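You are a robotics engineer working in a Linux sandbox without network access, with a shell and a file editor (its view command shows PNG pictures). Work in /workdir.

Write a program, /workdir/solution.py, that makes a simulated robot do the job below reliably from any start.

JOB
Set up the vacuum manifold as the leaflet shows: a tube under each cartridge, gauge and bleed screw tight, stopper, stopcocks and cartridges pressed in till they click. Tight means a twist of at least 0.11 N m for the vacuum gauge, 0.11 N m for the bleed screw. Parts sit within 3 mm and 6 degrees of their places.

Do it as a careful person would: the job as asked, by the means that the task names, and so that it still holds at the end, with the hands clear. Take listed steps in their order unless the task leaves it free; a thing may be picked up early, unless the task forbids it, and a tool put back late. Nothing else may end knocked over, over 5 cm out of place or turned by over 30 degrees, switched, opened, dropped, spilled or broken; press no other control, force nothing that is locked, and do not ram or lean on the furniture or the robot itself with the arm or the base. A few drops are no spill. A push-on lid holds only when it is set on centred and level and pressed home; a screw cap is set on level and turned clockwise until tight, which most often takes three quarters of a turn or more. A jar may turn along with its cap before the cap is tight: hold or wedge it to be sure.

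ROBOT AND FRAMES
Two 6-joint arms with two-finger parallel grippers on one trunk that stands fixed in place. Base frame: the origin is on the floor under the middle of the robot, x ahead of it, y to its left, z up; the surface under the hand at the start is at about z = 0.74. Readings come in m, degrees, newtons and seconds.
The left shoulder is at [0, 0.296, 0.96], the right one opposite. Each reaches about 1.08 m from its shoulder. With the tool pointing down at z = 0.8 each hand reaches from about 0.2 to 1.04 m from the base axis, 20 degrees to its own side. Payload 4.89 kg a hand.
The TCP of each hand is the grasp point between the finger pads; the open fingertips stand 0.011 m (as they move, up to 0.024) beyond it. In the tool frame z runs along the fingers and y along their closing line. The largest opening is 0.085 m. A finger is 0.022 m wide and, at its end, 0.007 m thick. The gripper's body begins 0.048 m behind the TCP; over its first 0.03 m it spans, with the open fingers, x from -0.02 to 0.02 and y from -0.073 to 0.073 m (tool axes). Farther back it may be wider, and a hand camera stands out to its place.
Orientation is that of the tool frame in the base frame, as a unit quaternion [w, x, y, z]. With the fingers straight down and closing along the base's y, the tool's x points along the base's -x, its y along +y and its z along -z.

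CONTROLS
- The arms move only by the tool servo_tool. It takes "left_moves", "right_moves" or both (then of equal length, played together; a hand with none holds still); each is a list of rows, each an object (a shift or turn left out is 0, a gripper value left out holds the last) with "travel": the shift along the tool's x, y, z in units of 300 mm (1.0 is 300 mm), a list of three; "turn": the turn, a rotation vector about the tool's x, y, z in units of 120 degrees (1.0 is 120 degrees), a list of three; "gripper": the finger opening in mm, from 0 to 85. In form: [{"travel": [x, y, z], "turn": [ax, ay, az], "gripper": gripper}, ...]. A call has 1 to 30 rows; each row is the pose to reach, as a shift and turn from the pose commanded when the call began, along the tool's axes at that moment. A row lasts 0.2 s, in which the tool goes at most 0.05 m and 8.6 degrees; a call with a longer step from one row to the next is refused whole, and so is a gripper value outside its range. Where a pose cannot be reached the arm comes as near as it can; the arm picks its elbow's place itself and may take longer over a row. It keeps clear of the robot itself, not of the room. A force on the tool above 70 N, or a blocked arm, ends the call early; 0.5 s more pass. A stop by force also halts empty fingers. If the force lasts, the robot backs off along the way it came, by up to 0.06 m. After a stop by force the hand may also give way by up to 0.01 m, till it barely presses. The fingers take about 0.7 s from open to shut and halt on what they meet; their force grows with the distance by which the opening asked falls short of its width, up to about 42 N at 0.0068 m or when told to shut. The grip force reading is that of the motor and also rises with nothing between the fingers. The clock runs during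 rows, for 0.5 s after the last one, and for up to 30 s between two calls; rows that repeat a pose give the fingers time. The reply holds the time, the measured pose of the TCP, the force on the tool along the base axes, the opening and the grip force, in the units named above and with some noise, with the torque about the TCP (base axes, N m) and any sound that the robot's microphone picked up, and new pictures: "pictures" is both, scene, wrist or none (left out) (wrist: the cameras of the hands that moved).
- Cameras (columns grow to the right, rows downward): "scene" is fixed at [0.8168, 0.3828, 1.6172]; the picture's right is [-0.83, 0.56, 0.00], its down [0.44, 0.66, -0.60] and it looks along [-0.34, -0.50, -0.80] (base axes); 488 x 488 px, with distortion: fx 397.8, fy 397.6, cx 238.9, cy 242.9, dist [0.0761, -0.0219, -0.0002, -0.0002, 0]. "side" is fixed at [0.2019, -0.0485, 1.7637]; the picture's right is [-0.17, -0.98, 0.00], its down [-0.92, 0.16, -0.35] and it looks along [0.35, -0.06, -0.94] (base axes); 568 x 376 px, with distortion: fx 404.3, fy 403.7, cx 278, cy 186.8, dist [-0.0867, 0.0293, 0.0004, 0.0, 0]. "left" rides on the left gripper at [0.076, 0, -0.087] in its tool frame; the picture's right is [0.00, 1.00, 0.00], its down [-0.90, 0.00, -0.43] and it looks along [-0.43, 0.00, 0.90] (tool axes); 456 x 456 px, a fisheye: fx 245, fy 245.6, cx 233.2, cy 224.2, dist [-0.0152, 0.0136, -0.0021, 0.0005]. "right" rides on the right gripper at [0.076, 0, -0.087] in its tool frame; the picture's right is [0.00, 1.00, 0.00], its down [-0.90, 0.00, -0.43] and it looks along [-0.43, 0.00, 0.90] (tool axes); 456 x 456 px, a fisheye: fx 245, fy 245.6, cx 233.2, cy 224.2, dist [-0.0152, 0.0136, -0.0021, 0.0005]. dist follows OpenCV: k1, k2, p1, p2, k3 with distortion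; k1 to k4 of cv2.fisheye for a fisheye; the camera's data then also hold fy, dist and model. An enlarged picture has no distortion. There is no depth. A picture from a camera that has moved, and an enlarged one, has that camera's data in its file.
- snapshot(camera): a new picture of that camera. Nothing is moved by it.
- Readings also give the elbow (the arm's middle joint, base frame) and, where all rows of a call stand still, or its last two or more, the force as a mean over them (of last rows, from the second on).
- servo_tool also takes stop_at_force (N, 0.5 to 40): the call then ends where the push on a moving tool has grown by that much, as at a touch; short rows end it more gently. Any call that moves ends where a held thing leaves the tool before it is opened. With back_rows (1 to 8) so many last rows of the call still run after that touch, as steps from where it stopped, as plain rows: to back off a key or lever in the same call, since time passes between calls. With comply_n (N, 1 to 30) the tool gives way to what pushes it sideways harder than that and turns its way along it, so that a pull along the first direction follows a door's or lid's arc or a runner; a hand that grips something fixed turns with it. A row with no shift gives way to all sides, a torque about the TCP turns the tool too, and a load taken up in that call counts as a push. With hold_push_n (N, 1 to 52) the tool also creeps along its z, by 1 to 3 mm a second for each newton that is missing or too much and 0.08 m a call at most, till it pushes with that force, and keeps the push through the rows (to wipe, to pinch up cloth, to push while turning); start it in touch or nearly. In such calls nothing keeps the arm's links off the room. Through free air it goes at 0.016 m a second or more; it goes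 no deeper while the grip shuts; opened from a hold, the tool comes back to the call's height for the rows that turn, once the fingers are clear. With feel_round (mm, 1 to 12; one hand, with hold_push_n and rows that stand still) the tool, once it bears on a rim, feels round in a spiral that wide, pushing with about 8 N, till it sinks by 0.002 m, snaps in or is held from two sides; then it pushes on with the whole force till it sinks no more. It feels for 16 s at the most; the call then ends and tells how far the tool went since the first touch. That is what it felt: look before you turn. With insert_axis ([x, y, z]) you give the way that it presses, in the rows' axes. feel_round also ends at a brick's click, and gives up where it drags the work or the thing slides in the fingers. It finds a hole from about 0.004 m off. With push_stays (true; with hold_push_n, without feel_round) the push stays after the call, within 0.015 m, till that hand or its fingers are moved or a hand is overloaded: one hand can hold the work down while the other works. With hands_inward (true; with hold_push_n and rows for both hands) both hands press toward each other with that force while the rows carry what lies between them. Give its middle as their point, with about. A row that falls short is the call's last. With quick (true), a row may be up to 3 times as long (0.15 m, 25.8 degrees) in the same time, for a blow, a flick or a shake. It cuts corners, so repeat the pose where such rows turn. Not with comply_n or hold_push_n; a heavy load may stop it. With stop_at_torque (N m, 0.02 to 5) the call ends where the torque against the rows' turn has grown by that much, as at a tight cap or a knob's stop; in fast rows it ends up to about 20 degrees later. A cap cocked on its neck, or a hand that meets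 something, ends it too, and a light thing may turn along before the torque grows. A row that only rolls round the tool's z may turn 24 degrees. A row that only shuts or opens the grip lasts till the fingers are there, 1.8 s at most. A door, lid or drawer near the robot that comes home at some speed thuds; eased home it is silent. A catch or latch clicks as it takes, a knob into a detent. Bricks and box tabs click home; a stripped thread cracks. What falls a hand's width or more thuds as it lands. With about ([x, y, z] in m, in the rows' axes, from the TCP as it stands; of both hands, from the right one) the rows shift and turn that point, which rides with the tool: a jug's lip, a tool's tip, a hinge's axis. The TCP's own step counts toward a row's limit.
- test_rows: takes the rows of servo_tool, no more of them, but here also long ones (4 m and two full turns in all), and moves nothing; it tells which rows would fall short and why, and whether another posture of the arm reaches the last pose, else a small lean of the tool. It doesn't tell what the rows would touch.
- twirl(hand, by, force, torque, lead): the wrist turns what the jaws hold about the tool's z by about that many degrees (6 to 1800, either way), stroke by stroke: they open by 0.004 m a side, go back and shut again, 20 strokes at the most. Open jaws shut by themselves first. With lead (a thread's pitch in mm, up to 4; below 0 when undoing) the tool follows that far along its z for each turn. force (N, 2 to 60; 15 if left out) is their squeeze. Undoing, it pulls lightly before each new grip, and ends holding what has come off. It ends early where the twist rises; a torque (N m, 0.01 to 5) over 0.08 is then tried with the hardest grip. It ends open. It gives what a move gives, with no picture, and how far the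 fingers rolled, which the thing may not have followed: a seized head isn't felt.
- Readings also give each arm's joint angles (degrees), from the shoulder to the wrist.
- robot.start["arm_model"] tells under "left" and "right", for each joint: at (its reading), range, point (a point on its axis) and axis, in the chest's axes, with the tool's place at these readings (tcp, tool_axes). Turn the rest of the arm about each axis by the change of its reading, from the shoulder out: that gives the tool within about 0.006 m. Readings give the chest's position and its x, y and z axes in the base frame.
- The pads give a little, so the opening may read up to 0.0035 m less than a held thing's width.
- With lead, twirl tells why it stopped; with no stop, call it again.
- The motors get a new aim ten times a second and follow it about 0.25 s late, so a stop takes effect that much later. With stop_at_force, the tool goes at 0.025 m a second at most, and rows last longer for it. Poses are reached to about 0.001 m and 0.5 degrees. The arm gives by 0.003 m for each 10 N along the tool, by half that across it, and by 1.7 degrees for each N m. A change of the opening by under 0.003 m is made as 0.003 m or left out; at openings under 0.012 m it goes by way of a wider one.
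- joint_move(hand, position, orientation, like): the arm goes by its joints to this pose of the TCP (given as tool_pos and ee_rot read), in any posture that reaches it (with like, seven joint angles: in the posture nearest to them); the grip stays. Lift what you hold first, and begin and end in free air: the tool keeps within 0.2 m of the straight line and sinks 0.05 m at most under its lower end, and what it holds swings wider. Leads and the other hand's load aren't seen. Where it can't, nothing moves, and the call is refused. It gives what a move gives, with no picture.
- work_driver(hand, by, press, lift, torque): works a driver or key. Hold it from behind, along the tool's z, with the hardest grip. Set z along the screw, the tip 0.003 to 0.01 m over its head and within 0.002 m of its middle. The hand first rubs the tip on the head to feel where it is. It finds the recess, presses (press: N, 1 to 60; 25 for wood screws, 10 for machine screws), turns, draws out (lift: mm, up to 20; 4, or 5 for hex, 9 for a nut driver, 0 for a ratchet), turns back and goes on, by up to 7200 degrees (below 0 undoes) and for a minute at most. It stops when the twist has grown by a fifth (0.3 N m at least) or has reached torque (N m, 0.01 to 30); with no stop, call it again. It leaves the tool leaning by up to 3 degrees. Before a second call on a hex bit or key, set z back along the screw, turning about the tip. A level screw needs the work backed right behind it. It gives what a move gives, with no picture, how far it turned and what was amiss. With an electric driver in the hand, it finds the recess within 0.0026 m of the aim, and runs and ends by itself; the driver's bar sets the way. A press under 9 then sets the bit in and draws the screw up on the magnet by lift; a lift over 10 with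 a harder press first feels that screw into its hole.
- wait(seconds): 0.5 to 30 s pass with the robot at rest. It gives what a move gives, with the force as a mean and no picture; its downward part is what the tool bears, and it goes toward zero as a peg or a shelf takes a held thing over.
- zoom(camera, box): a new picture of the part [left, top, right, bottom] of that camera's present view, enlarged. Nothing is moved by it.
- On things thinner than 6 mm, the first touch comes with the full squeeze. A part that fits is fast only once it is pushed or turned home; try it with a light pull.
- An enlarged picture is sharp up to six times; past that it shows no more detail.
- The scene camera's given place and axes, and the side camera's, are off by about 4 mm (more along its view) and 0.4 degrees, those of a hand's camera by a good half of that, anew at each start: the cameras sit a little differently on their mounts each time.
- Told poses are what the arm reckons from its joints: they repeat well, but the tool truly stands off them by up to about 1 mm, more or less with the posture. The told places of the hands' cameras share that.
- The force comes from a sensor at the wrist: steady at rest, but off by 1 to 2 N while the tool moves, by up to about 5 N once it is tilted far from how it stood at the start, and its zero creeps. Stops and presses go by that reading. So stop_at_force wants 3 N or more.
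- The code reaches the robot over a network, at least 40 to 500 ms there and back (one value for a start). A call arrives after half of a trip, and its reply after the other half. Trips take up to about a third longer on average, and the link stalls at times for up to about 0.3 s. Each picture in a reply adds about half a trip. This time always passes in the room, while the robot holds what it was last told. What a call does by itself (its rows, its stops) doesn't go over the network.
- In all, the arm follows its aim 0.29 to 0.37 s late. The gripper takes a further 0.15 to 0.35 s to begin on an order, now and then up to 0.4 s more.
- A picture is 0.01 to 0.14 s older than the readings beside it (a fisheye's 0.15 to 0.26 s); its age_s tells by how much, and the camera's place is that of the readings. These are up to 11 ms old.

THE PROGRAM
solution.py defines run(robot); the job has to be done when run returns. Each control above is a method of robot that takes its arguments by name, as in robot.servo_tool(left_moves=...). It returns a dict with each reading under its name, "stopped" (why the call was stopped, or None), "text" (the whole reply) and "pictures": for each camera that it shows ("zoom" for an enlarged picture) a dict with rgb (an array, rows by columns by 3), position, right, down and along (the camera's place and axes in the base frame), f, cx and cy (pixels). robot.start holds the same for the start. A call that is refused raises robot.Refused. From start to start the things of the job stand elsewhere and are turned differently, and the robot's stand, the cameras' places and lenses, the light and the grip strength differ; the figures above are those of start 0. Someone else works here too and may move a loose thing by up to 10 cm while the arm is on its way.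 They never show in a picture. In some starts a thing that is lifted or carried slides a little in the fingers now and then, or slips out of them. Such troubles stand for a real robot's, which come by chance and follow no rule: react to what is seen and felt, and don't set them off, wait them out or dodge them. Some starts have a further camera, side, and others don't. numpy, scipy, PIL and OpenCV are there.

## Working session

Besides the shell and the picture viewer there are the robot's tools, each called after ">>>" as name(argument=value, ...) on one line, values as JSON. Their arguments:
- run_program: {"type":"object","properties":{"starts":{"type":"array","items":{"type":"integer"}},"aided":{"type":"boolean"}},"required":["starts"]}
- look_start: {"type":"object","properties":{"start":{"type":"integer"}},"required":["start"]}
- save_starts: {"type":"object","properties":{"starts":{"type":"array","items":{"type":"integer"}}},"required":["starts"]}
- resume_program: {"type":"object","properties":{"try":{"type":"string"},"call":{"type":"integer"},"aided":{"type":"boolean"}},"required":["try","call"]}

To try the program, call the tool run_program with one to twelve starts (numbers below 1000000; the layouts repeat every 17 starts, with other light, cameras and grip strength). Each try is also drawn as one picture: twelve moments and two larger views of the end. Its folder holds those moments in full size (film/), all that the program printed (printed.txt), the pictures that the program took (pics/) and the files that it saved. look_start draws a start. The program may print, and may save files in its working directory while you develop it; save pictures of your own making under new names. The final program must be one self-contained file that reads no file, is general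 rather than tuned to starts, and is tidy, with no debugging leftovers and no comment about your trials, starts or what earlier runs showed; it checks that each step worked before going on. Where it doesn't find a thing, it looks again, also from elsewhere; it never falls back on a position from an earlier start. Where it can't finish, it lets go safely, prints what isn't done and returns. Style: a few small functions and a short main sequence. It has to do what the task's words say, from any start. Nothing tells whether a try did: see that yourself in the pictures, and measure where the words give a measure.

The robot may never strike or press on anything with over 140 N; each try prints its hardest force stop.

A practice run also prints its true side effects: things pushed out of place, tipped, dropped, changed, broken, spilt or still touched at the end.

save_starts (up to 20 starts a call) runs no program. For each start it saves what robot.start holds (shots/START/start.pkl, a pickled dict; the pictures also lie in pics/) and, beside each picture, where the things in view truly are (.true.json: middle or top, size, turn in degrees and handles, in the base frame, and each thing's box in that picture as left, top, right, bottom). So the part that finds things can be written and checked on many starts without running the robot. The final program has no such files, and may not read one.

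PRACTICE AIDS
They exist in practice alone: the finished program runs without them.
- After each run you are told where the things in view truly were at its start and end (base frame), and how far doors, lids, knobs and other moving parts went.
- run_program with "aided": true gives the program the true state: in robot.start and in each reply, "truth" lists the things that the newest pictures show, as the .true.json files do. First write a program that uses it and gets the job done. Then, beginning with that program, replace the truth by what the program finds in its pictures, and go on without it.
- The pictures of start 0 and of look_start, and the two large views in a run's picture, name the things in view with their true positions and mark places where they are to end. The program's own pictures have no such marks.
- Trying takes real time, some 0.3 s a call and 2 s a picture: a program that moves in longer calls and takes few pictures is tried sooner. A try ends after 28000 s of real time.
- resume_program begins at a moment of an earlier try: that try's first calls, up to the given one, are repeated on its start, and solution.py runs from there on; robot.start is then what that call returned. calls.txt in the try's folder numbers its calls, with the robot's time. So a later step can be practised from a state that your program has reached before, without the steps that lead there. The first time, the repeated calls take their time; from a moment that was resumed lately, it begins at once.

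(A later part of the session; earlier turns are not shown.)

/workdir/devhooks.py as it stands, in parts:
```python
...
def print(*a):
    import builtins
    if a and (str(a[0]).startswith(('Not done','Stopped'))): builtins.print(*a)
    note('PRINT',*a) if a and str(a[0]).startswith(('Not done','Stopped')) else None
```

>>> run_program(starts=[0,1,2,3,4,5,6,7,8])

```text
start 0: the program ran to its end; ended at 1830 s after 811 calls; force stops 0; side effects: none; picture: runs/023_start0/film.png
truly, at the start (base frame, m): manifold tank middle [0.616, -0.025, 0.788], turned -92.0 degrees; collection rack middle [0.723, -0.024, 0.778], turned -91.0 degrees; manifold lid middle [0.498, -0.024, 0.755], turned -87.0 degrees; collection tube middle [0.484, 0.203, 0.781], turned -93.0 degrees; collection tube middle [0.522, 0.201, 0.781], turned -93.0 degrees; collection tube middle [0.56, 0.198, 0.781], turned -93.0 degrees; collection tube middle [0.598, 0.196, 0.781], turned -93.0 degrees; collection tube middle [0.636, 0.194, 0.781], turned -93.0 degrees; red stopcock middle [0.752, -0.328, 0.745], turned -109.0 degrees; red cartridge middle [0.448, -0.382, 0.749], turned -104.0 degrees; yellow stopcock middle [0.408, -0.158, 0.745], turned 19.0 degrees; yellow cartridge middle [0.814, -0.105, 0.749], turned -107.0 degrees; green stopcock middle [0.742, -0.437, 0.745], turned 43.0 degrees; green cartridge middle [0.532, -0.228, 0.749], turned -171.0 degrees; blue stopcock middle [0.576, -0.449, 0.745], turned 83.0 degrees; blue cartridge middle [0.727, -0.219, 0.749], turned 52.0 degrees
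truly, at the end (base frame, m): manifold tank middle [0.616, -0.025, 0.788], turned -92.0 degrees; collection rack middle [0.616, -0.015, 0.787], turned -91.0 degrees; manifold lid middle [0.616, -0.014, 0.846], turned -92.0 degrees; collection tube middle [0.616, -0.058, 0.791], turned -91.0 degrees; collection tube middle [0.616, -0.03, 0.791], turned -91.0 degrees; collection tube middle [0.616, -0.002, 0.791], turned -91.0 degrees; collection tube middle [0.617, 0.026, 0.791], turned -91.0 degrees; collection tube middle [0.618, 0.054, 0.791], turned -1.0 degrees; red stopcock middle [0.614, 0.056, 0.87], turned -87.0 degrees; red cartridge middle [0.617, 0.056, 0.917], turned 173.0 degrees; yellow stopcock middle [0.614, 0.028, 0.87], turned -92.0 degrees; yellow cartridge middle [0.617, 0.028, 0.915], turned -177.0 degrees; green stopcock middle [0.768, -0.564, 0.746], turned -33.0 degrees; green cartridge middle [0.323, 0.267, 0.749], turned 70.0 degrees; blue stopcock middle [0.612, -0.028, 0.87], turned -89.0 degrees; blue cartridge middle [0.615, -0.028, 0.915], turned 50.0 degrees
Not done: bleed screw, green stopcock, green cartridge

start 1: the program ran to its end; ended at 194 s after 83 calls; force stops 0; side effects: none; picture: runs/023_start1/film.png
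truly, at the start (base frame, m): manifold tank middle [0.632, -0.031, 0.788], turned -90.0 degrees; collection rack middle [0.73, -0.03, 0.778], turned -90.0 degrees; manifold lid middle [0.4, 0.157, 0.755], turned 88.0 degrees; collection tube middle [0.596, 0.187, 0.781], turned -82.0 degrees; collection tube middle [0.633, 0.192, 0.781], turned -82.0 degrees; collection tube middle [0.671, 0.198, 0.781], turned -82.0 degrees; collection tube middle [0.709, 0.203, 0.781], turned -82.0 degrees; collection tube middle [0.746, 0.209, 0.781], turned -82.0 degrees; red stopcock middle [0.597, -0.411, 0.745], turned 96.0 degrees; red cartridge middle [0.509, -0.285, 0.754], turned -160.0 degrees; yellow stopcock middle [0.528, -0.053, 0.745], turned -143.0 degrees; yellow cartridge middle [0.471, -0.374, 0.749], turned 126.0 degrees; green stopcock middle [0.832, -0.059, 0.745], turned -81.0 degrees; green cartridge middle [0.753, -0.222, 0.749], turned -37.0 degrees; blue stopcock middle [0.652, -0.403, 0.745], turned -142.0 degrees; blue cartridge middle [0.434, -0.098, 0.749], turned 38.0 degrees
truly, at the end (base frame, m): manifold tank middle [0.632, -0.031, 0.788], turned -90.0 degrees; collection rack middle [0.73, -0.03, 0.778], turned -90.0 degrees; manifold lid middle [0.4, 0.157, 0.755], turned 88.0 degrees; collection tube middle [0.596, 0.187, 0.781], turned -82.0 degrees; collection tube middle [0.633, 0.192, 0.781], turned -82.0 degrees; collection tube middle [0.671, 0.198, 0.781], turned -82.0 degrees; collection tube middle [0.709, 0.203, 0.781], turned -82.0 degrees; collection tube middle [0.746, 0.209, 0.781], turned -82.0 degrees; red stopcock middle [0.597, -0.411, 0.745], turned 96.0 degrees; red cartridge middle [0.509, -0.285, 0.754], turned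 -160.0 degrees; yellow stopcock middle [0.528, -0.053, 0.745], turned -143.0 degrees; yellow cartridge middle [0.471, -0.374, 0.749], turned 126.0 degrees; green stopcock middle [0.832, -0.059, 0.745], turned -81.0 degrees; green cartridge middle [0.753, -0.222, 0.749], turned -37.0 degrees; blue stopcock middle [0.652, -0.403, 0.745], turned -142.0 degrees; blue cartridge middle [0.434, -0.098, 0.749], turned 38.0 degrees
Stopped: the tube stand was not found
Not done: rack, tube 1, tube 2, tube 3, tube 4, tube 5, lid, gauge, bleed screw, stopper, red stopcock, yellow stopcock, green stopcock, blue stopcock, purple stopcock, red cartridge, yellow cartridge, green cartridge, blue cartridge, purple cartridge

start 2: the program ran to its end; ended at 2130 s after 842 calls; force stops 0; side effects: none; picture: runs/023_start2/film.png
truly, at the start (base frame, m): manifold tank middle [0.665, -0.1, 0.788], turned -90.0 degrees; collection rack middle [0.769, -0.056, 0.778], turned -93.0 degrees; manifold lid middle [0.463, 0.052, 0.755], turned -73.0 degrees; collection tube middle [0.6, 0.178, 0.781], turned -90.0 degrees; collection tube middle [0.638, 0.178, 0.781], turned -90.0 degrees; collection tube middle [0.676, 0.178, 0.781], turned -90.0 degrees; collection tube middle [0.714, 0.178, 0.781], turned -90.0 degrees; collection tube middle [0.752, 0.178, 0.781], turned -90.0 degrees; red stopcock middle [0.888, -0.168, 0.745], turned -30.0 degrees; red cartridge middle [0.709, -0.483, 0.749], turned -9.0 degrees; yellow stopcock middle [0.388, -0.192, 0.745], turned -58.0 degrees; yellow cartridge middle [0.487, -0.225, 0.749], turned -57.0 degrees; green stopcock middle [0.781, -0.479, 0.745], turned -21.0 degrees; green cartridge middle [0.919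, -0.077, 0.749], turned 22.0 degrees; blue stopcock middle [0.628, -0.544, 0.745], turned 152.0 degrees; blue cartridge middle [0.521, -0.36, 0.749], turned -161.0 degrees
truly, at the end (base frame, m): manifold tank middle [0.665, -0.1, 0.788], turned -90.0 degrees; collection rack middle [0.664, -0.091, 0.787], turned -90.0 degrees; manifold lid middle [0.666, -0.09, 0.846], turned -90.0 degrees; collection tube middle [0.664, -0.022, 0.791], turned 0.0 degrees; collection tube middle [0.664, -0.05, 0.791], turned -61.0 degrees; collection tube middle [0.664, -0.077, 0.791], turned -119.0 degrees; collection tube middle [0.664, -0.105, 0.791], turned -118.0 degrees; collection tube middle [0.664, -0.134, 0.791], turned -90.0 degrees; red stopcock middle [0.888, -0.168, 0.745], turned -30.0 degrees; red cartridge middle [0.666, -0.019, 0.888], turned -13.0 degrees; yellow stopcock middle [0.662, -0.048, 0.87], turned -89.0 degrees; yellow cartridge middle [0.666, -0.048, 0.915], turned -149.0 degrees; green stopcock middle [0.662, -0.076, 0.87], turned -90.0 degrees; green cartridge middle [0.666, -0.076, 0.915], turned 165.0 degrees; blue stopcock middle [0.662, -0.104, 0.87], turned -90.0 degrees; blue cartridge middle [0.666, -0.104, 0.915], turned 180.0 degrees
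Not done: bleed screw, red stopcock, red cartridge

start 3: the program ran to its end; ended at 2129 s after 817 calls; force stops 0; side effects: none; picture: runs/023_start3/film.png
truly, at the start (base frame, m): manifold tank middle [0.709, -0.042, 0.788], turned -88.0 degrees; collection rack middle [0.816, -0.02, 0.778], turned -88.0 degrees; manifold lid middle [0.593, -0.04, 0.755], turned -90.0 degrees; collection tube middle [0.655, 0.208, 0.781], turned -98.0 degrees; collection tube middle [0.692, 0.203, 0.781], turned -98.0 degrees; collection tube middle [0.73, 0.197, 0.781], turned -98.0 degrees; collection tube middle [0.768, 0.192, 0.781], turned -98.0 degrees; collection tube middle [0.805, 0.186, 0.781], turned -98.0 degrees; red stopcock middle [0.889, -0.085, 0.745], turned -26.0 degrees; red cartridge middle [0.564, -0.268, 0.749], turned -111.0 degrees; yellow stopcock middle [0.789, -0.418, 0.745], turned -42.0 degrees; yellow cartridge middle [0.81, -0.208, 0.749], turned 148.0 degrees; green stopcock middle [0.468, -0.253, 0.745], turned 108.0 degrees; green cartridge middle [0.858, -0.349, 0.749], turned 21.0 degrees; blue stopcock middle [0.856, -0.283, 0.745], turned -29.0 degrees; blue cartridge middle [0.517, -0.059, 0.749], turned -131.0 degrees
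truly, at the end (base frame, m): manifold tank middle [0.709, -0.042, 0.788], turned -88.0 degrees; collection rack middle [0.71, -0.033, 0.787], turned 92.0 degrees; manifold lid middle [0.708, -0.032, 0.846], turned -88.0 degrees; collection tube middle [0.711, -0.075, 0.791], turned -104.0 degrees; collection tube middle [0.71, -0.048, 0.791], turned -88.0 degrees; collection tube middle [0.709, -0.02, 0.791], turned -89.0 degrees; collection tube middle [0.708, 0.008, 0.791], turned -88.0 degrees; collection tube middle [0.708, 0.036, 0.791], turned -14.0 degrees; red stopcock middle [0.703, 0.038, 0.87], turned -89.0 degrees; red cartridge middle [0.706, 0.038, 0.915], turned 176.0 degrees; yellow stopcock middle [0.703, 0.01, 0.87], turned -87.0 degrees; yellow cartridge middle [0.707, 0.01, 0.915], turned -177.0 degrees; green stopcock middle [0.704, -0.018, 0.87], turned -88.0 degrees; green cartridge middle [0.858, -0.349, 0.749], turned 21.0 degrees; blue stopcock middle [0.856, -0.283, 0.745], turned -29.0 degrees; blue cartridge middle [0.469, -0.116, 0.749], turned 110.0 degrees
Not done: bleed screw, blue stopcock, green cartridge, blue cartridge

start 4: the program ran to its end; ended at 157 s after 77 calls; force stops 0; side effects: none; picture: runs/023_start4/film.png
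truly, at the start (base frame, m): manifold tank middle [0.594, -0.022, 0.788], turned -93.0 degrees; collection rack middle [0.735, 0.04, 0.778], turned -86.0 degrees; manifold lid middle [0.472, -0.021, 0.755], turned -89.0 degrees; collection tube middle [0.48, 0.25, 0.781], turned -114.0 degrees; collection tube middle [0.515, 0.235, 0.781], turned -114.0 degrees; collection tube middle [0.55, 0.219, 0.781], turned -114.0 degrees; collection tube middle [0.584, 0.203, 0.781], turned -114.0 degrees; collection tube middle [0.619, 0.188, 0.781], turned -114.0 degrees; red stopcock middle [0.666, -0.434, 0.745], turned -40.0 degrees; red cartridge middle [0.415, -0.422, 0.749], turned 107.0 degrees; yellow stopcock middle [0.375, -0.161, 0.745], turned 169.0 degrees; yellow cartridge middle [0.689, -0.202, 0.749], turned 130.0 degrees; green stopcock middle [0.718, -0.141, 0.745], turned -49.0 degrees; green cartridge middle [0.482, -0.251, 0.749], turned 86.0 degrees; blue stopcock middle [0.5, -0.315, 0.745], turned 95.0 degrees; blue cartridge middle [0.633, -0.229, 0.749], turned -176.0 degrees
truly, at the end (base frame, m): manifold tank middle [0.594, -0.022, 0.788], turned -93.0 degrees; collection rack middle [0.735, 0.04, 0.778], turned -86.0 degrees; manifold lid middle [0.472, -0.021, 0.755], turned -89.0 degrees; collection tube middle [0.48, 0.25, 0.781], turned -114.0 degrees; collection tube middle [0.515, 0.235, 0.781], turned -114.0 degrees; collection tube middle [0.55, 0.219, 0.781], turned -114.0 degrees; collection tube middle [0.584, 0.203, 0.781], turned -114.0 degrees; collection tube middle [0.619, 0.188, 0.781], turned -114.0 degrees; red stopcock middle [0.666, -0.434, 0.745], turned -40.0 degrees; red cartridge middle [0.415, -0.422, 0.749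], turned 107.0 degrees; yellow stopcock middle [0.375, -0.161, 0.745], turned 169.0 degrees; yellow cartridge middle [0.689, -0.202, 0.749], turned 130.0 degrees; green stopcock middle [0.718, -0.141, 0.745], turned -49.0 degrees; green cartridge middle [0.482, -0.251, 0.749], turned 86.0 degrees; blue stopcock middle [0.5, -0.315, 0.745], turned 95.0 degrees; blue cartridge middle [0.633, -0.229, 0.749], turned -176.0 degrees
Stopped: the tube stand was not found
Not done: rack, tube 1, tube 2, tube 3, tube 4, tube 5, lid, gauge, bleed screw, stopper, red stopcock, yellow stopcock, green stopcock, blue stopcock, purple stopcock, red cartridge, yellow cartridge, green cartridge, blue cartridge, purple cartridge

start 5: the program ran to its end; ended at 2191 s after 809 calls; force stops 0; side effects: none; picture: runs/023_start5/film.png
truly, at the start (base frame, m): manifold tank middle [0.611, -0.04, 0.788], turned -91.0 degrees; collection rack middle [0.819, -0.006, 0.778], turned 42.0 degrees; manifold lid middle [0.423, 0.082, 0.755], turned -82.0 degrees; collection tube middle [0.661, 0.168, 0.781], turned -66.0 degrees; collection tube middle [0.696, 0.184, 0.781], turned -66.0 degrees; collection tube middle [0.731, 0.199, 0.781], turned -66.0 degrees; collection tube middle [0.765, 0.215, 0.781], turned -66.0 degrees; collection tube middle [0.8, 0.23, 0.781], turned -66.0 degrees; red stopcock middle [0.432, -0.158, 0.745], turned -142.0 degrees; red cartridge middle [0.46, -0.233, 0.749], turned 117.0 degrees; yellow stopcock middle [0.699, -0.43, 0.745], turned 32.0 degrees; yellow cartridge middle [0.558, -0.453, 0.749], turned 16.0 degrees; green stopcock middle [0.333, -0.244, 0.745], turned 114.0 degrees; green cartridge middle [0.501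, -0.345, 0.749], turned -92.0 degrees; blue stopcock middle [0.476, -0.149, 0.745], turned 163.0 degrees; blue cartridge middle [0.464, -0.413, 0.749], turned -177.0 degrees
truly, at the end (base frame, m): manifold tank middle [0.611, -0.04, 0.788], turned -91.0 degrees; collection rack middle [0.612, -0.031, 0.787], turned 89.0 degrees; manifold lid middle [0.611, -0.03, 0.846], turned -91.0 degrees; collection tube middle [0.614, 0.039, 0.791], turned 28.0 degrees; collection tube middle [0.613, 0.011, 0.791], turned -62.0 degrees; collection tube middle [0.613, -0.017, 0.791], turned -62.0 degrees; collection tube middle [0.612, -0.045, 0.791], turned -62.0 degrees; collection tube middle [0.612, -0.073, 0.791], turned -64.0 degrees; red stopcock middle [0.609, 0.04, 0.87], turned -89.0 degrees; red cartridge middle [0.613, 0.04, 0.915], turned -179.0 degrees; yellow stopcock middle [0.609, 0.012, 0.87], turned -84.0 degrees; yellow cartridge middle [0.612, 0.012, 0.915], turned -16.0 degrees; green stopcock middle [0.608, -0.016, 0.87], turned -90.0 degrees; green cartridge middle [0.612, -0.016, 0.915], turned 177.0 degrees; blue stopcock middle [0.608, -0.044, 0.87], turned -89.0 degrees; blue cartridge middle [0.611, -0.044, 0.915], turned 174.0 degrees
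Not done: bleed screw

start 6: the program ran to its end; ended at 2095 s after 1024 calls; force stops 0; side effects: none; picture: runs/023_start6/film.png
truly, at the start (base frame, m): manifold tank middle [0.665, -0.05, 0.788], turned -90.0 degrees; collection rack middle [0.78, -0.03, 0.778], turned -90.0 degrees; manifold lid middle [0.463, 0.008, 0.755], turned 96.0 degrees; collection tube middle [0.673, 0.168, 0.781], turned -94.0 degrees; collection tube middle [0.711, 0.165, 0.781], turned -94.0 degrees; collection tube middle [0.749, 0.162, 0.781], turned -94.0 degrees; collection tube middle [0.787, 0.159, 0.781], turned -94.0 degrees; collection tube middle [0.825, 0.156, 0.781], turned -94.0 degrees; red stopcock middle [0.912, 0.017, 0.745], turned -110.0 degrees; red cartridge middle [0.551, -0.369, 0.749], turned -28.0 degrees; yellow stopcock middle [0.652, -0.464, 0.745], turned 178.0 degrees; yellow cartridge middle [0.765, -0.39, 0.749], turned -96.0 degrees; green stopcock middle [0.795, -0.343, 0.745], turned 170.0 degrees; green cartridge middle [0.565, 0.018, 0.749], turned 121.0 degrees; blue stopcock middle [0.71, -0.442, 0.745], turned 45.0 degrees; blue cartridge middle [0.762, -0.191, 0.749], turned 31.0 degrees
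truly, at the end (base frame, m): manifold tank middle [0.665, -0.05, 0.788], turned -90.0 degrees; collection rack middle [0.666, -0.041, 0.787], turned -90.0 degrees; manifold lid middle [0.666, -0.041, 0.846], turned -90.0 degrees; collection tube middle [0.666, 0.029, 0.791], turned 0.0 degrees; collection tube middle [0.667, 0.001, 0.791], turned -61.0 degrees; collection tube middle [0.666, -0.027, 0.791], turned -114.0 degrees; collection tube middle [0.666, -0.055, 0.791], turned -61.0 degrees; collection tube middle [0.667, -0.083, 0.791], turned -90.0 degrees; red stopcock middle [0.662, 0.029, 0.87], turned -89.0 degrees; red cartridge middle [0.666, 0.029, 0.915], turned -79.0 degrees; yellow stopcock middle [0.662, 0.001, 0.87], turned -89.0 degrees; yellow cartridge middle [0.666, 0.001, 0.915], turned -148.0 degrees; green stopcock middle [0.662, -0.027, 0.87], turned -90.0 degrees; green cartridge middle [0.666, -0.027, 0.915], turned 145.0 degrees; blue stopcock middle [0.662, -0.055, 0.87], turned -86.0 degrees; blue cartridge middle [0.666, -0.054, 0.915], turned 170.0 degrees
Not done: bleed screw

start 7: the program ran to its end; ended at 2405 s after 989 calls; force stops 0; side effects: none; picture: runs/023_start7/film.png
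truly, at the start (base frame, m): manifold tank middle [0.713, -0.031, 0.788], turned -88.0 degrees; collection rack middle [0.83, -0.03, 0.778], turned -90.0 degrees; manifold lid middle [0.558, -0.034, 0.755], turned -82.0 degrees; collection tube middle [0.612, 0.203, 0.781], turned -75.0 degrees; collection tube middle [0.649, 0.213, 0.781], turned -75.0 degrees; collection tube middle [0.685, 0.223, 0.781], turned -75.0 degrees; collection tube middle [0.722, 0.233, 0.781], turned -75.0 degrees; collection tube middle [0.759, 0.243, 0.781], turned -75.0 degrees; red stopcock middle [0.632, -0.223, 0.745], turned 129.0 degrees; red cartridge middle [0.627, -0.446, 0.749], turned 174.0 degrees; yellow stopcock middle [0.598, -0.23, 0.745], turned -83.0 degrees; yellow cartridge middle [0.769, -0.417, 0.749], turned -3.0 degrees; green stopcock middle [0.948, -0.046, 0.745], turned 20.0 degrees; green cartridge middle [0.701, -0.389, 0.749], turned 172.0 degrees; blue stopcock middle [0.828, -0.45, 0.745], turned 155.0 degrees; blue cartridge middle [0.535, -0.256, 0.749], turned -59.0 degrees
truly, at the end (base frame, m): manifold tank middle [0.713, -0.031, 0.788], turned -88.0 degrees; collection rack middle [0.713, -0.022, 0.787], turned 92.0 degrees; manifold lid middle [0.712, -0.021, 0.846], turned -88.0 degrees; collection tube middle [0.711, 0.048, 0.791], turned 17.0 degrees; collection tube middle [0.712, 0.02, 0.791], turned -88.0 degrees; collection tube middle [0.713, -0.008, 0.791], turned -89.0 degrees; collection tube middle [0.714, -0.036, 0.791], turned -88.0 degrees; collection tube middle [0.714, -0.064, 0.791], turned -70.0 degrees; red stopcock middle [0.706, 0.049, 0.87], turned -87.0 degrees; red cartridge middle [0.71, 0.049, 0.915], turned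 -166.0 degrees; yellow stopcock middle [0.707, 0.021, 0.87], turned -88.0 degrees; yellow cartridge middle [0.711, 0.021, 0.915], turned 36.0 degrees; green stopcock middle [0.708, -0.007, 0.87], turned -83.0 degrees; green cartridge middle [0.712, -0.007, 0.915], turned 82.0 degrees; blue stopcock middle [0.739, 0.18, 0.745], turned 150.0 degrees; blue cartridge middle [0.585, -0.024, 0.749], turned 97.0 degrees
Stopped: the blue cartridge could not be put in
Not done: bleed screw, blue cartridge, purple cartridge

start 8: the program ran to its end; ended at 2143 s after 910 calls; force stops 0; side effects: none; picture: runs/023_start8/film.png
truly, at the start (base frame, m): manifold tank middle [0.715, -0.05, 0.788], turned -90.0 degrees; collection rack middle [0.822, -0.013, 0.778], turned -90.0 degrees; manifold lid middle [0.49, 0.026, 0.755], turned -16.0 degrees; collection tube middle [0.659, 0.182, 0.781], turned -85.0 degrees; collection tube middle [0.697, 0.185, 0.781], turned -85.0 degrees; collection tube middle [0.734, 0.188, 0.781], turned -85.0 degrees; collection tube middle [0.772, 0.191, 0.781], turned -85.0 degrees; collection tube middle [0.81, 0.195, 0.781], turned -85.0 degrees; red stopcock middle [0.924, 0.008, 0.745], turned 176.0 degrees; red cartridge middle [0.697, -0.457, 0.749], turned 129.0 degrees; yellow stopcock middle [0.438, -0.313, 0.745], turned 146.0 degrees; yellow cartridge middle [0.846, -0.346, 0.749], turned -89.0 degrees; green stopcock middle [0.609, -0.431, 0.745], turned 34.0 degrees; green cartridge middle [0.942, -0.103, 0.749], turned -20.0 degrees; blue stopcock middle [0.613, -0.297, 0.745], turned -124.0 degrees; blue cartridge middle [0.552, -0.305, 0.749], turned -59.0 degrees
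truly, at the end (base frame, m): manifold tank middle [0.715, -0.05, 0.788], turned -90.0 degrees; collection rack middle [0.716, -0.041, 0.787], turned 90.0 degrees; manifold lid middle [0.714, -0.039, 0.846], turned -90.0 degrees; collection tube middle [0.717, 0.029, 0.791], turned 0.0 degrees; collection tube middle [0.716, 0.001, 0.791], turned -90.0 degrees; collection tube middle [0.716, -0.027, 0.791], turned -66.0 degrees; collection tube middle [0.716, -0.054, 0.791], turned -63.0 degrees; collection tube middle [0.716, -0.083, 0.791], turned -90.0 degrees; red stopcock middle [0.711, 0.031, 0.87], turned -89.0 degrees; red cartridge middle [0.715, 0.031, 0.915], turned -173.0 degrees; yellow stopcock middle [0.711, 0.003, 0.87], turned -90.0 degrees; yellow cartridge middle [0.715, 0.003, 0.915], turned 178.0 degrees; green stopcock middle [0.711, -0.025, 0.87], turned -90.0 degrees; green cartridge middle [0.715, -0.025, 0.915], turned -122.0 degrees; blue stopcock middle [0.717, -0.05, 0.871], turned 138.0 degrees; blue cartridge middle [0.715, -0.053, 0.917], turned 43.0 degrees
Not done: bleed screw
```

```bash
cd /workdir && cat > tr <<'E'
#!/usr/bin/env python3
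"tr RUNNUMBER [starts] : troubles per step"
import sys,glob,re,itertools
for d in sorted(glob.glob(f'/workdir/runs/{sys.argv[1]}_start*'),key=lambda p:int(p.split('start')[-1])):
    s=d.split('start')[-1]
    if sys.argv[2:] and s not in sys.argv[2:]: continue
    step='start'; out=[]; n=0
    for l in open(d+'/log.txt'):
        m=re.match(r'## ===== (.*) call (\d+)',l)
        if m: step=m.group(1)
        if l[0].isdigit(): n=l.split()[0]
        if l.startswith('## TROUBLE'): out.append((step,l[11:].strip().replace('the '+step,'~').replace('the ','').replace(' from fingers','').replace(' is not where it was',' gone'),n))
    txt=[]
    for st,g in itertools.groupby(out,key=lambda o:o[0]):
        txt.append(st+': '+', '.join((lambda L:f'{k}@{L[0][2]}'+(f' x{len(L)}' if len(L)>1 else ''))(list(gg)) for k,gg in itertools.groupby(g,key=lambda o:o[1])))
    print(f'S{s} (L{int(s)%17}):',' | '.join(txt))
E
chmod +x tr; ./tr 023; ./lg 023_start5 "===== bleed" 26 250
```

```text
S0 (L0): bleed screw: no grasp reaches ~@207 x3 | green stopcock: fingers did not close on ~@472, ~ gone@476, no grasp reaches ~@478 x6 | yellow cartridge: fingers did not close on ~@628 | green cartridge: ~ did not click@692, left arm has no free way@692 x7 | purple cartridge: fingers did not close on ~@744, ~ caught on its way in@792 x2
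S1 (L1): 
S2 (L2): rack: ~ slipped@80 | gauge: ~ is not tight@257 | bleed screw: fingers did not close on ~@283, ~ gone@287, ~ slipped@314 | stopper: fingers did not close on ~@386 x3 | red stopcock: right arm has no free way@454 x8 | blue stopcock: ~ slipped@551 | red cartridge: ~ did not click@661, left arm has no free way@661 x7 | blue cartridge: fingers did not close on ~@775
S3 (L3): rack: ~ caught on its way in@43 | gauge: ~ is not tight@197 | bleed screw: no grasp reaches ~@247 x2 | blue stopcock: fingers did not close on ~@521, right arm has no free way@521 x7 | red cartridge: ~ caught on its way in@593 | green cartridge: fingers did not close on ~@655 x8 | blue cartridge: ~ did not click@771, left arm has no free way@771 x7 | purple cartridge: ~ caught on its way in@806
S4 (L4): 
S5 (L5): rack: right arm has no free way@39 x3 | bleed screw: no grasp reaches ~@298 | yellow stopcock: ~ slipped@451 | purple stopcock: fingers did not close on ~@568 x2 | purple cartridge: ~ caught on its way in@791 x2
S6 (L6): rack: ~ caught on its way in@50 x3, ~ gone@77, ~ slipped@97 | bleed screw: ~ slipped@316, ~ gone@322, ~ slipped@362 | red stopcock: ~ slipped@454 | green stopcock: ~ slipped@569 | blue stopcock: ~ slipped@617 | green cartridge: fingers did not close on ~@819 x3 | purple cartridge: fingers did not close on ~@949 x3
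S7 (L7): rack: ~ caught on its way in@51 | bleed screw: no grasp reaches ~@256 x7 | stopper: fingers did not close on ~@410 | green stopcock: ~ slipped@561 | red cartridge: fingers did not close on ~@708 | green cartridge: fingers did not close on ~@782 x4, ~ gone@814 | blue cartridge: fingers did not close on ~@891 x3, ~ caught on its way in@963 x4
S8 (L8): bleed screw: no grasp reaches ~@289 | red stopcock: no grasp reaches ~@422 | green stopcock: ~ slipped@508 | yellow cartridge: right arm was stopped on its way@665, ~ slipped@666 x2, fingers did not close on ~@706 x3 | blue cartridge: fingers did not close on ~@847
## ===== bleed screw call 206 t 598.10
## plan bleed screw right shift w 27.50 room 18.32 (729.1 -166.8 781.4 143.8 179.7)
207 604.4s r n10 -> (729.5 -167.2 826.4 144.0 179.7) gap 47.1 F[-0.2 -0.2 0. ] 
209 607.2s r n5 -> (758.5 -126.6 841.9 144.0 179.9) gap 47.1 F[ 0.1 -0.5 -0.6] 
## measure bleed screw 0.71 0.70 0.72 0.71 (733.1 -167.3 738.7 -0.2 0.1) was (732.4 -169.0 739.8 0.0 0.3)
## plan bleed screw right shift w 27.50 room 17.97 (730.1 -164.5 780.3 137.4 179.9)
211 613.3s r n5 -> (730.2 -164.6 825.6 137.2 179.7) gap 37.2 F[-0.2 0. -0.2] 
212 615.9s r n8 saf=8 -> (730.0 -164.6 787.6 137.2 179.7) gap 37.2 F[0. 0. 0.] 
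213 618.2s r n6 saf=6 -> (730.2 -164.6 780.7 137.3 179.8) gap 37.2 F[ 0.2 -0.1 0. ] 
214 620.0s r n2 -> (730.3 -164.6 779.8 137.3 179.8) gap 28.1 F[0.2 0.1 0.4] 
215 621.7s r n3 -> (730.4 -164.6 794.4 137.3 179.8) gap 28.1 F[-0.6 -0.3 -1. ] 
216 624.0s r n6 -> (730.2 -164.3 839.0 137.2 179.8) gap 28.1 F[-0.2 0. -1.1] 
217 626.8s r n8 -> (740.5 -100.4 821.4 92.5 179.9) gap 28.1 F[-0.4 0.1 -1.3] 
218 632.7s r n24 saf=4 -> (740.8 -100.1 779.8 92.5 179.8) gap 28.1 F[-0.2 -0.2 0.1] STOP 24 force |
219 634.8s r n2 -> (740.8 -100.1 779.8 92.5 179.8) gap 38.0 F[ 0.2 -0.2 -0.1] 
220 637.3s r n7 -> (741.1 -99.9 834.9 92.5 179.8) gap 38.0 F[-0.1 -0.4 -0.7] 
221 655.2s r n4 -> (741.3 -173.8 833.3 90.0 176.1) gap 85.1 F[-0.3 0. -0.2] 
223 657.8s r n4 -> (711.8 -174.8 848.1 90.0 176.1) gap 85.1 F[-0.1 -0.2 -0.4] 
## measure bleed screw 0.73 0.70 0.73 0.70 (743.5 -103.0 738.4 -45.4 5.6) was (741.4 -104.2 740.0 -45.3 0.0)
## plan bleed screw right shift w 27.50 room 13.83 (739.8 -107.3 779.9 94.8 174.4)
225 663.8s r n4 -> (735.6 -107.5 825.0 94.6 174.6) gap 47.1 F[ 0. -0.6 -0.5] 
227 666.5s r n5 -> (783.5 -103.8 844.7 94.5 174.6) gap 47.1 F[-0.5 -0.2 -0.3] 
## measure bleed screw 0.68 0.47 0.68 0.66 (741.1 -103.5 739.7 -0.1 0.1) was (743.5 -103.0 738.4 -45.4 5.6)
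## plan bleed screw right shift w 27.50 room 21.20 (740.6 -107.4 781.4 82.4 179.9)
229 672.5s r n4 -> (740.6 -107.7 826.3 82.6 179.7) gap 37.2 F[ 0.4 0.2 -0.4] 
230 675.1s r n8 saf=8 -> (740.4 -107.9 789.6 82.6 179.9) gap 37.2 F[-0.3 -0.2 -0.2] 
```

```bash
cd /workdir; ls; wc -l src/*.py
```

```text
build.py
dev.py
devhooks.py
ed.py
exp
fits.py
lg
mont.py
pics
runs
shots
solution.py
src
src_ctx4
start0
t_cal.py
t_dim.py
t_held.py
t_pad.py
t_pad2.py
t_pad3.py
t_parts.py
t_plan.py
t_tank.py
tools.py
tr
v
  164 src/a_geom.py
  225 src/b_arm.py
  172 src/c_see.py
  183 src/d_models.py
  115 src/e_find.py
  182 src/f_bench.py
  143 src/g_plan.py
  337 src/h_work.py
   44 src/z_main.py
 1565 total
```

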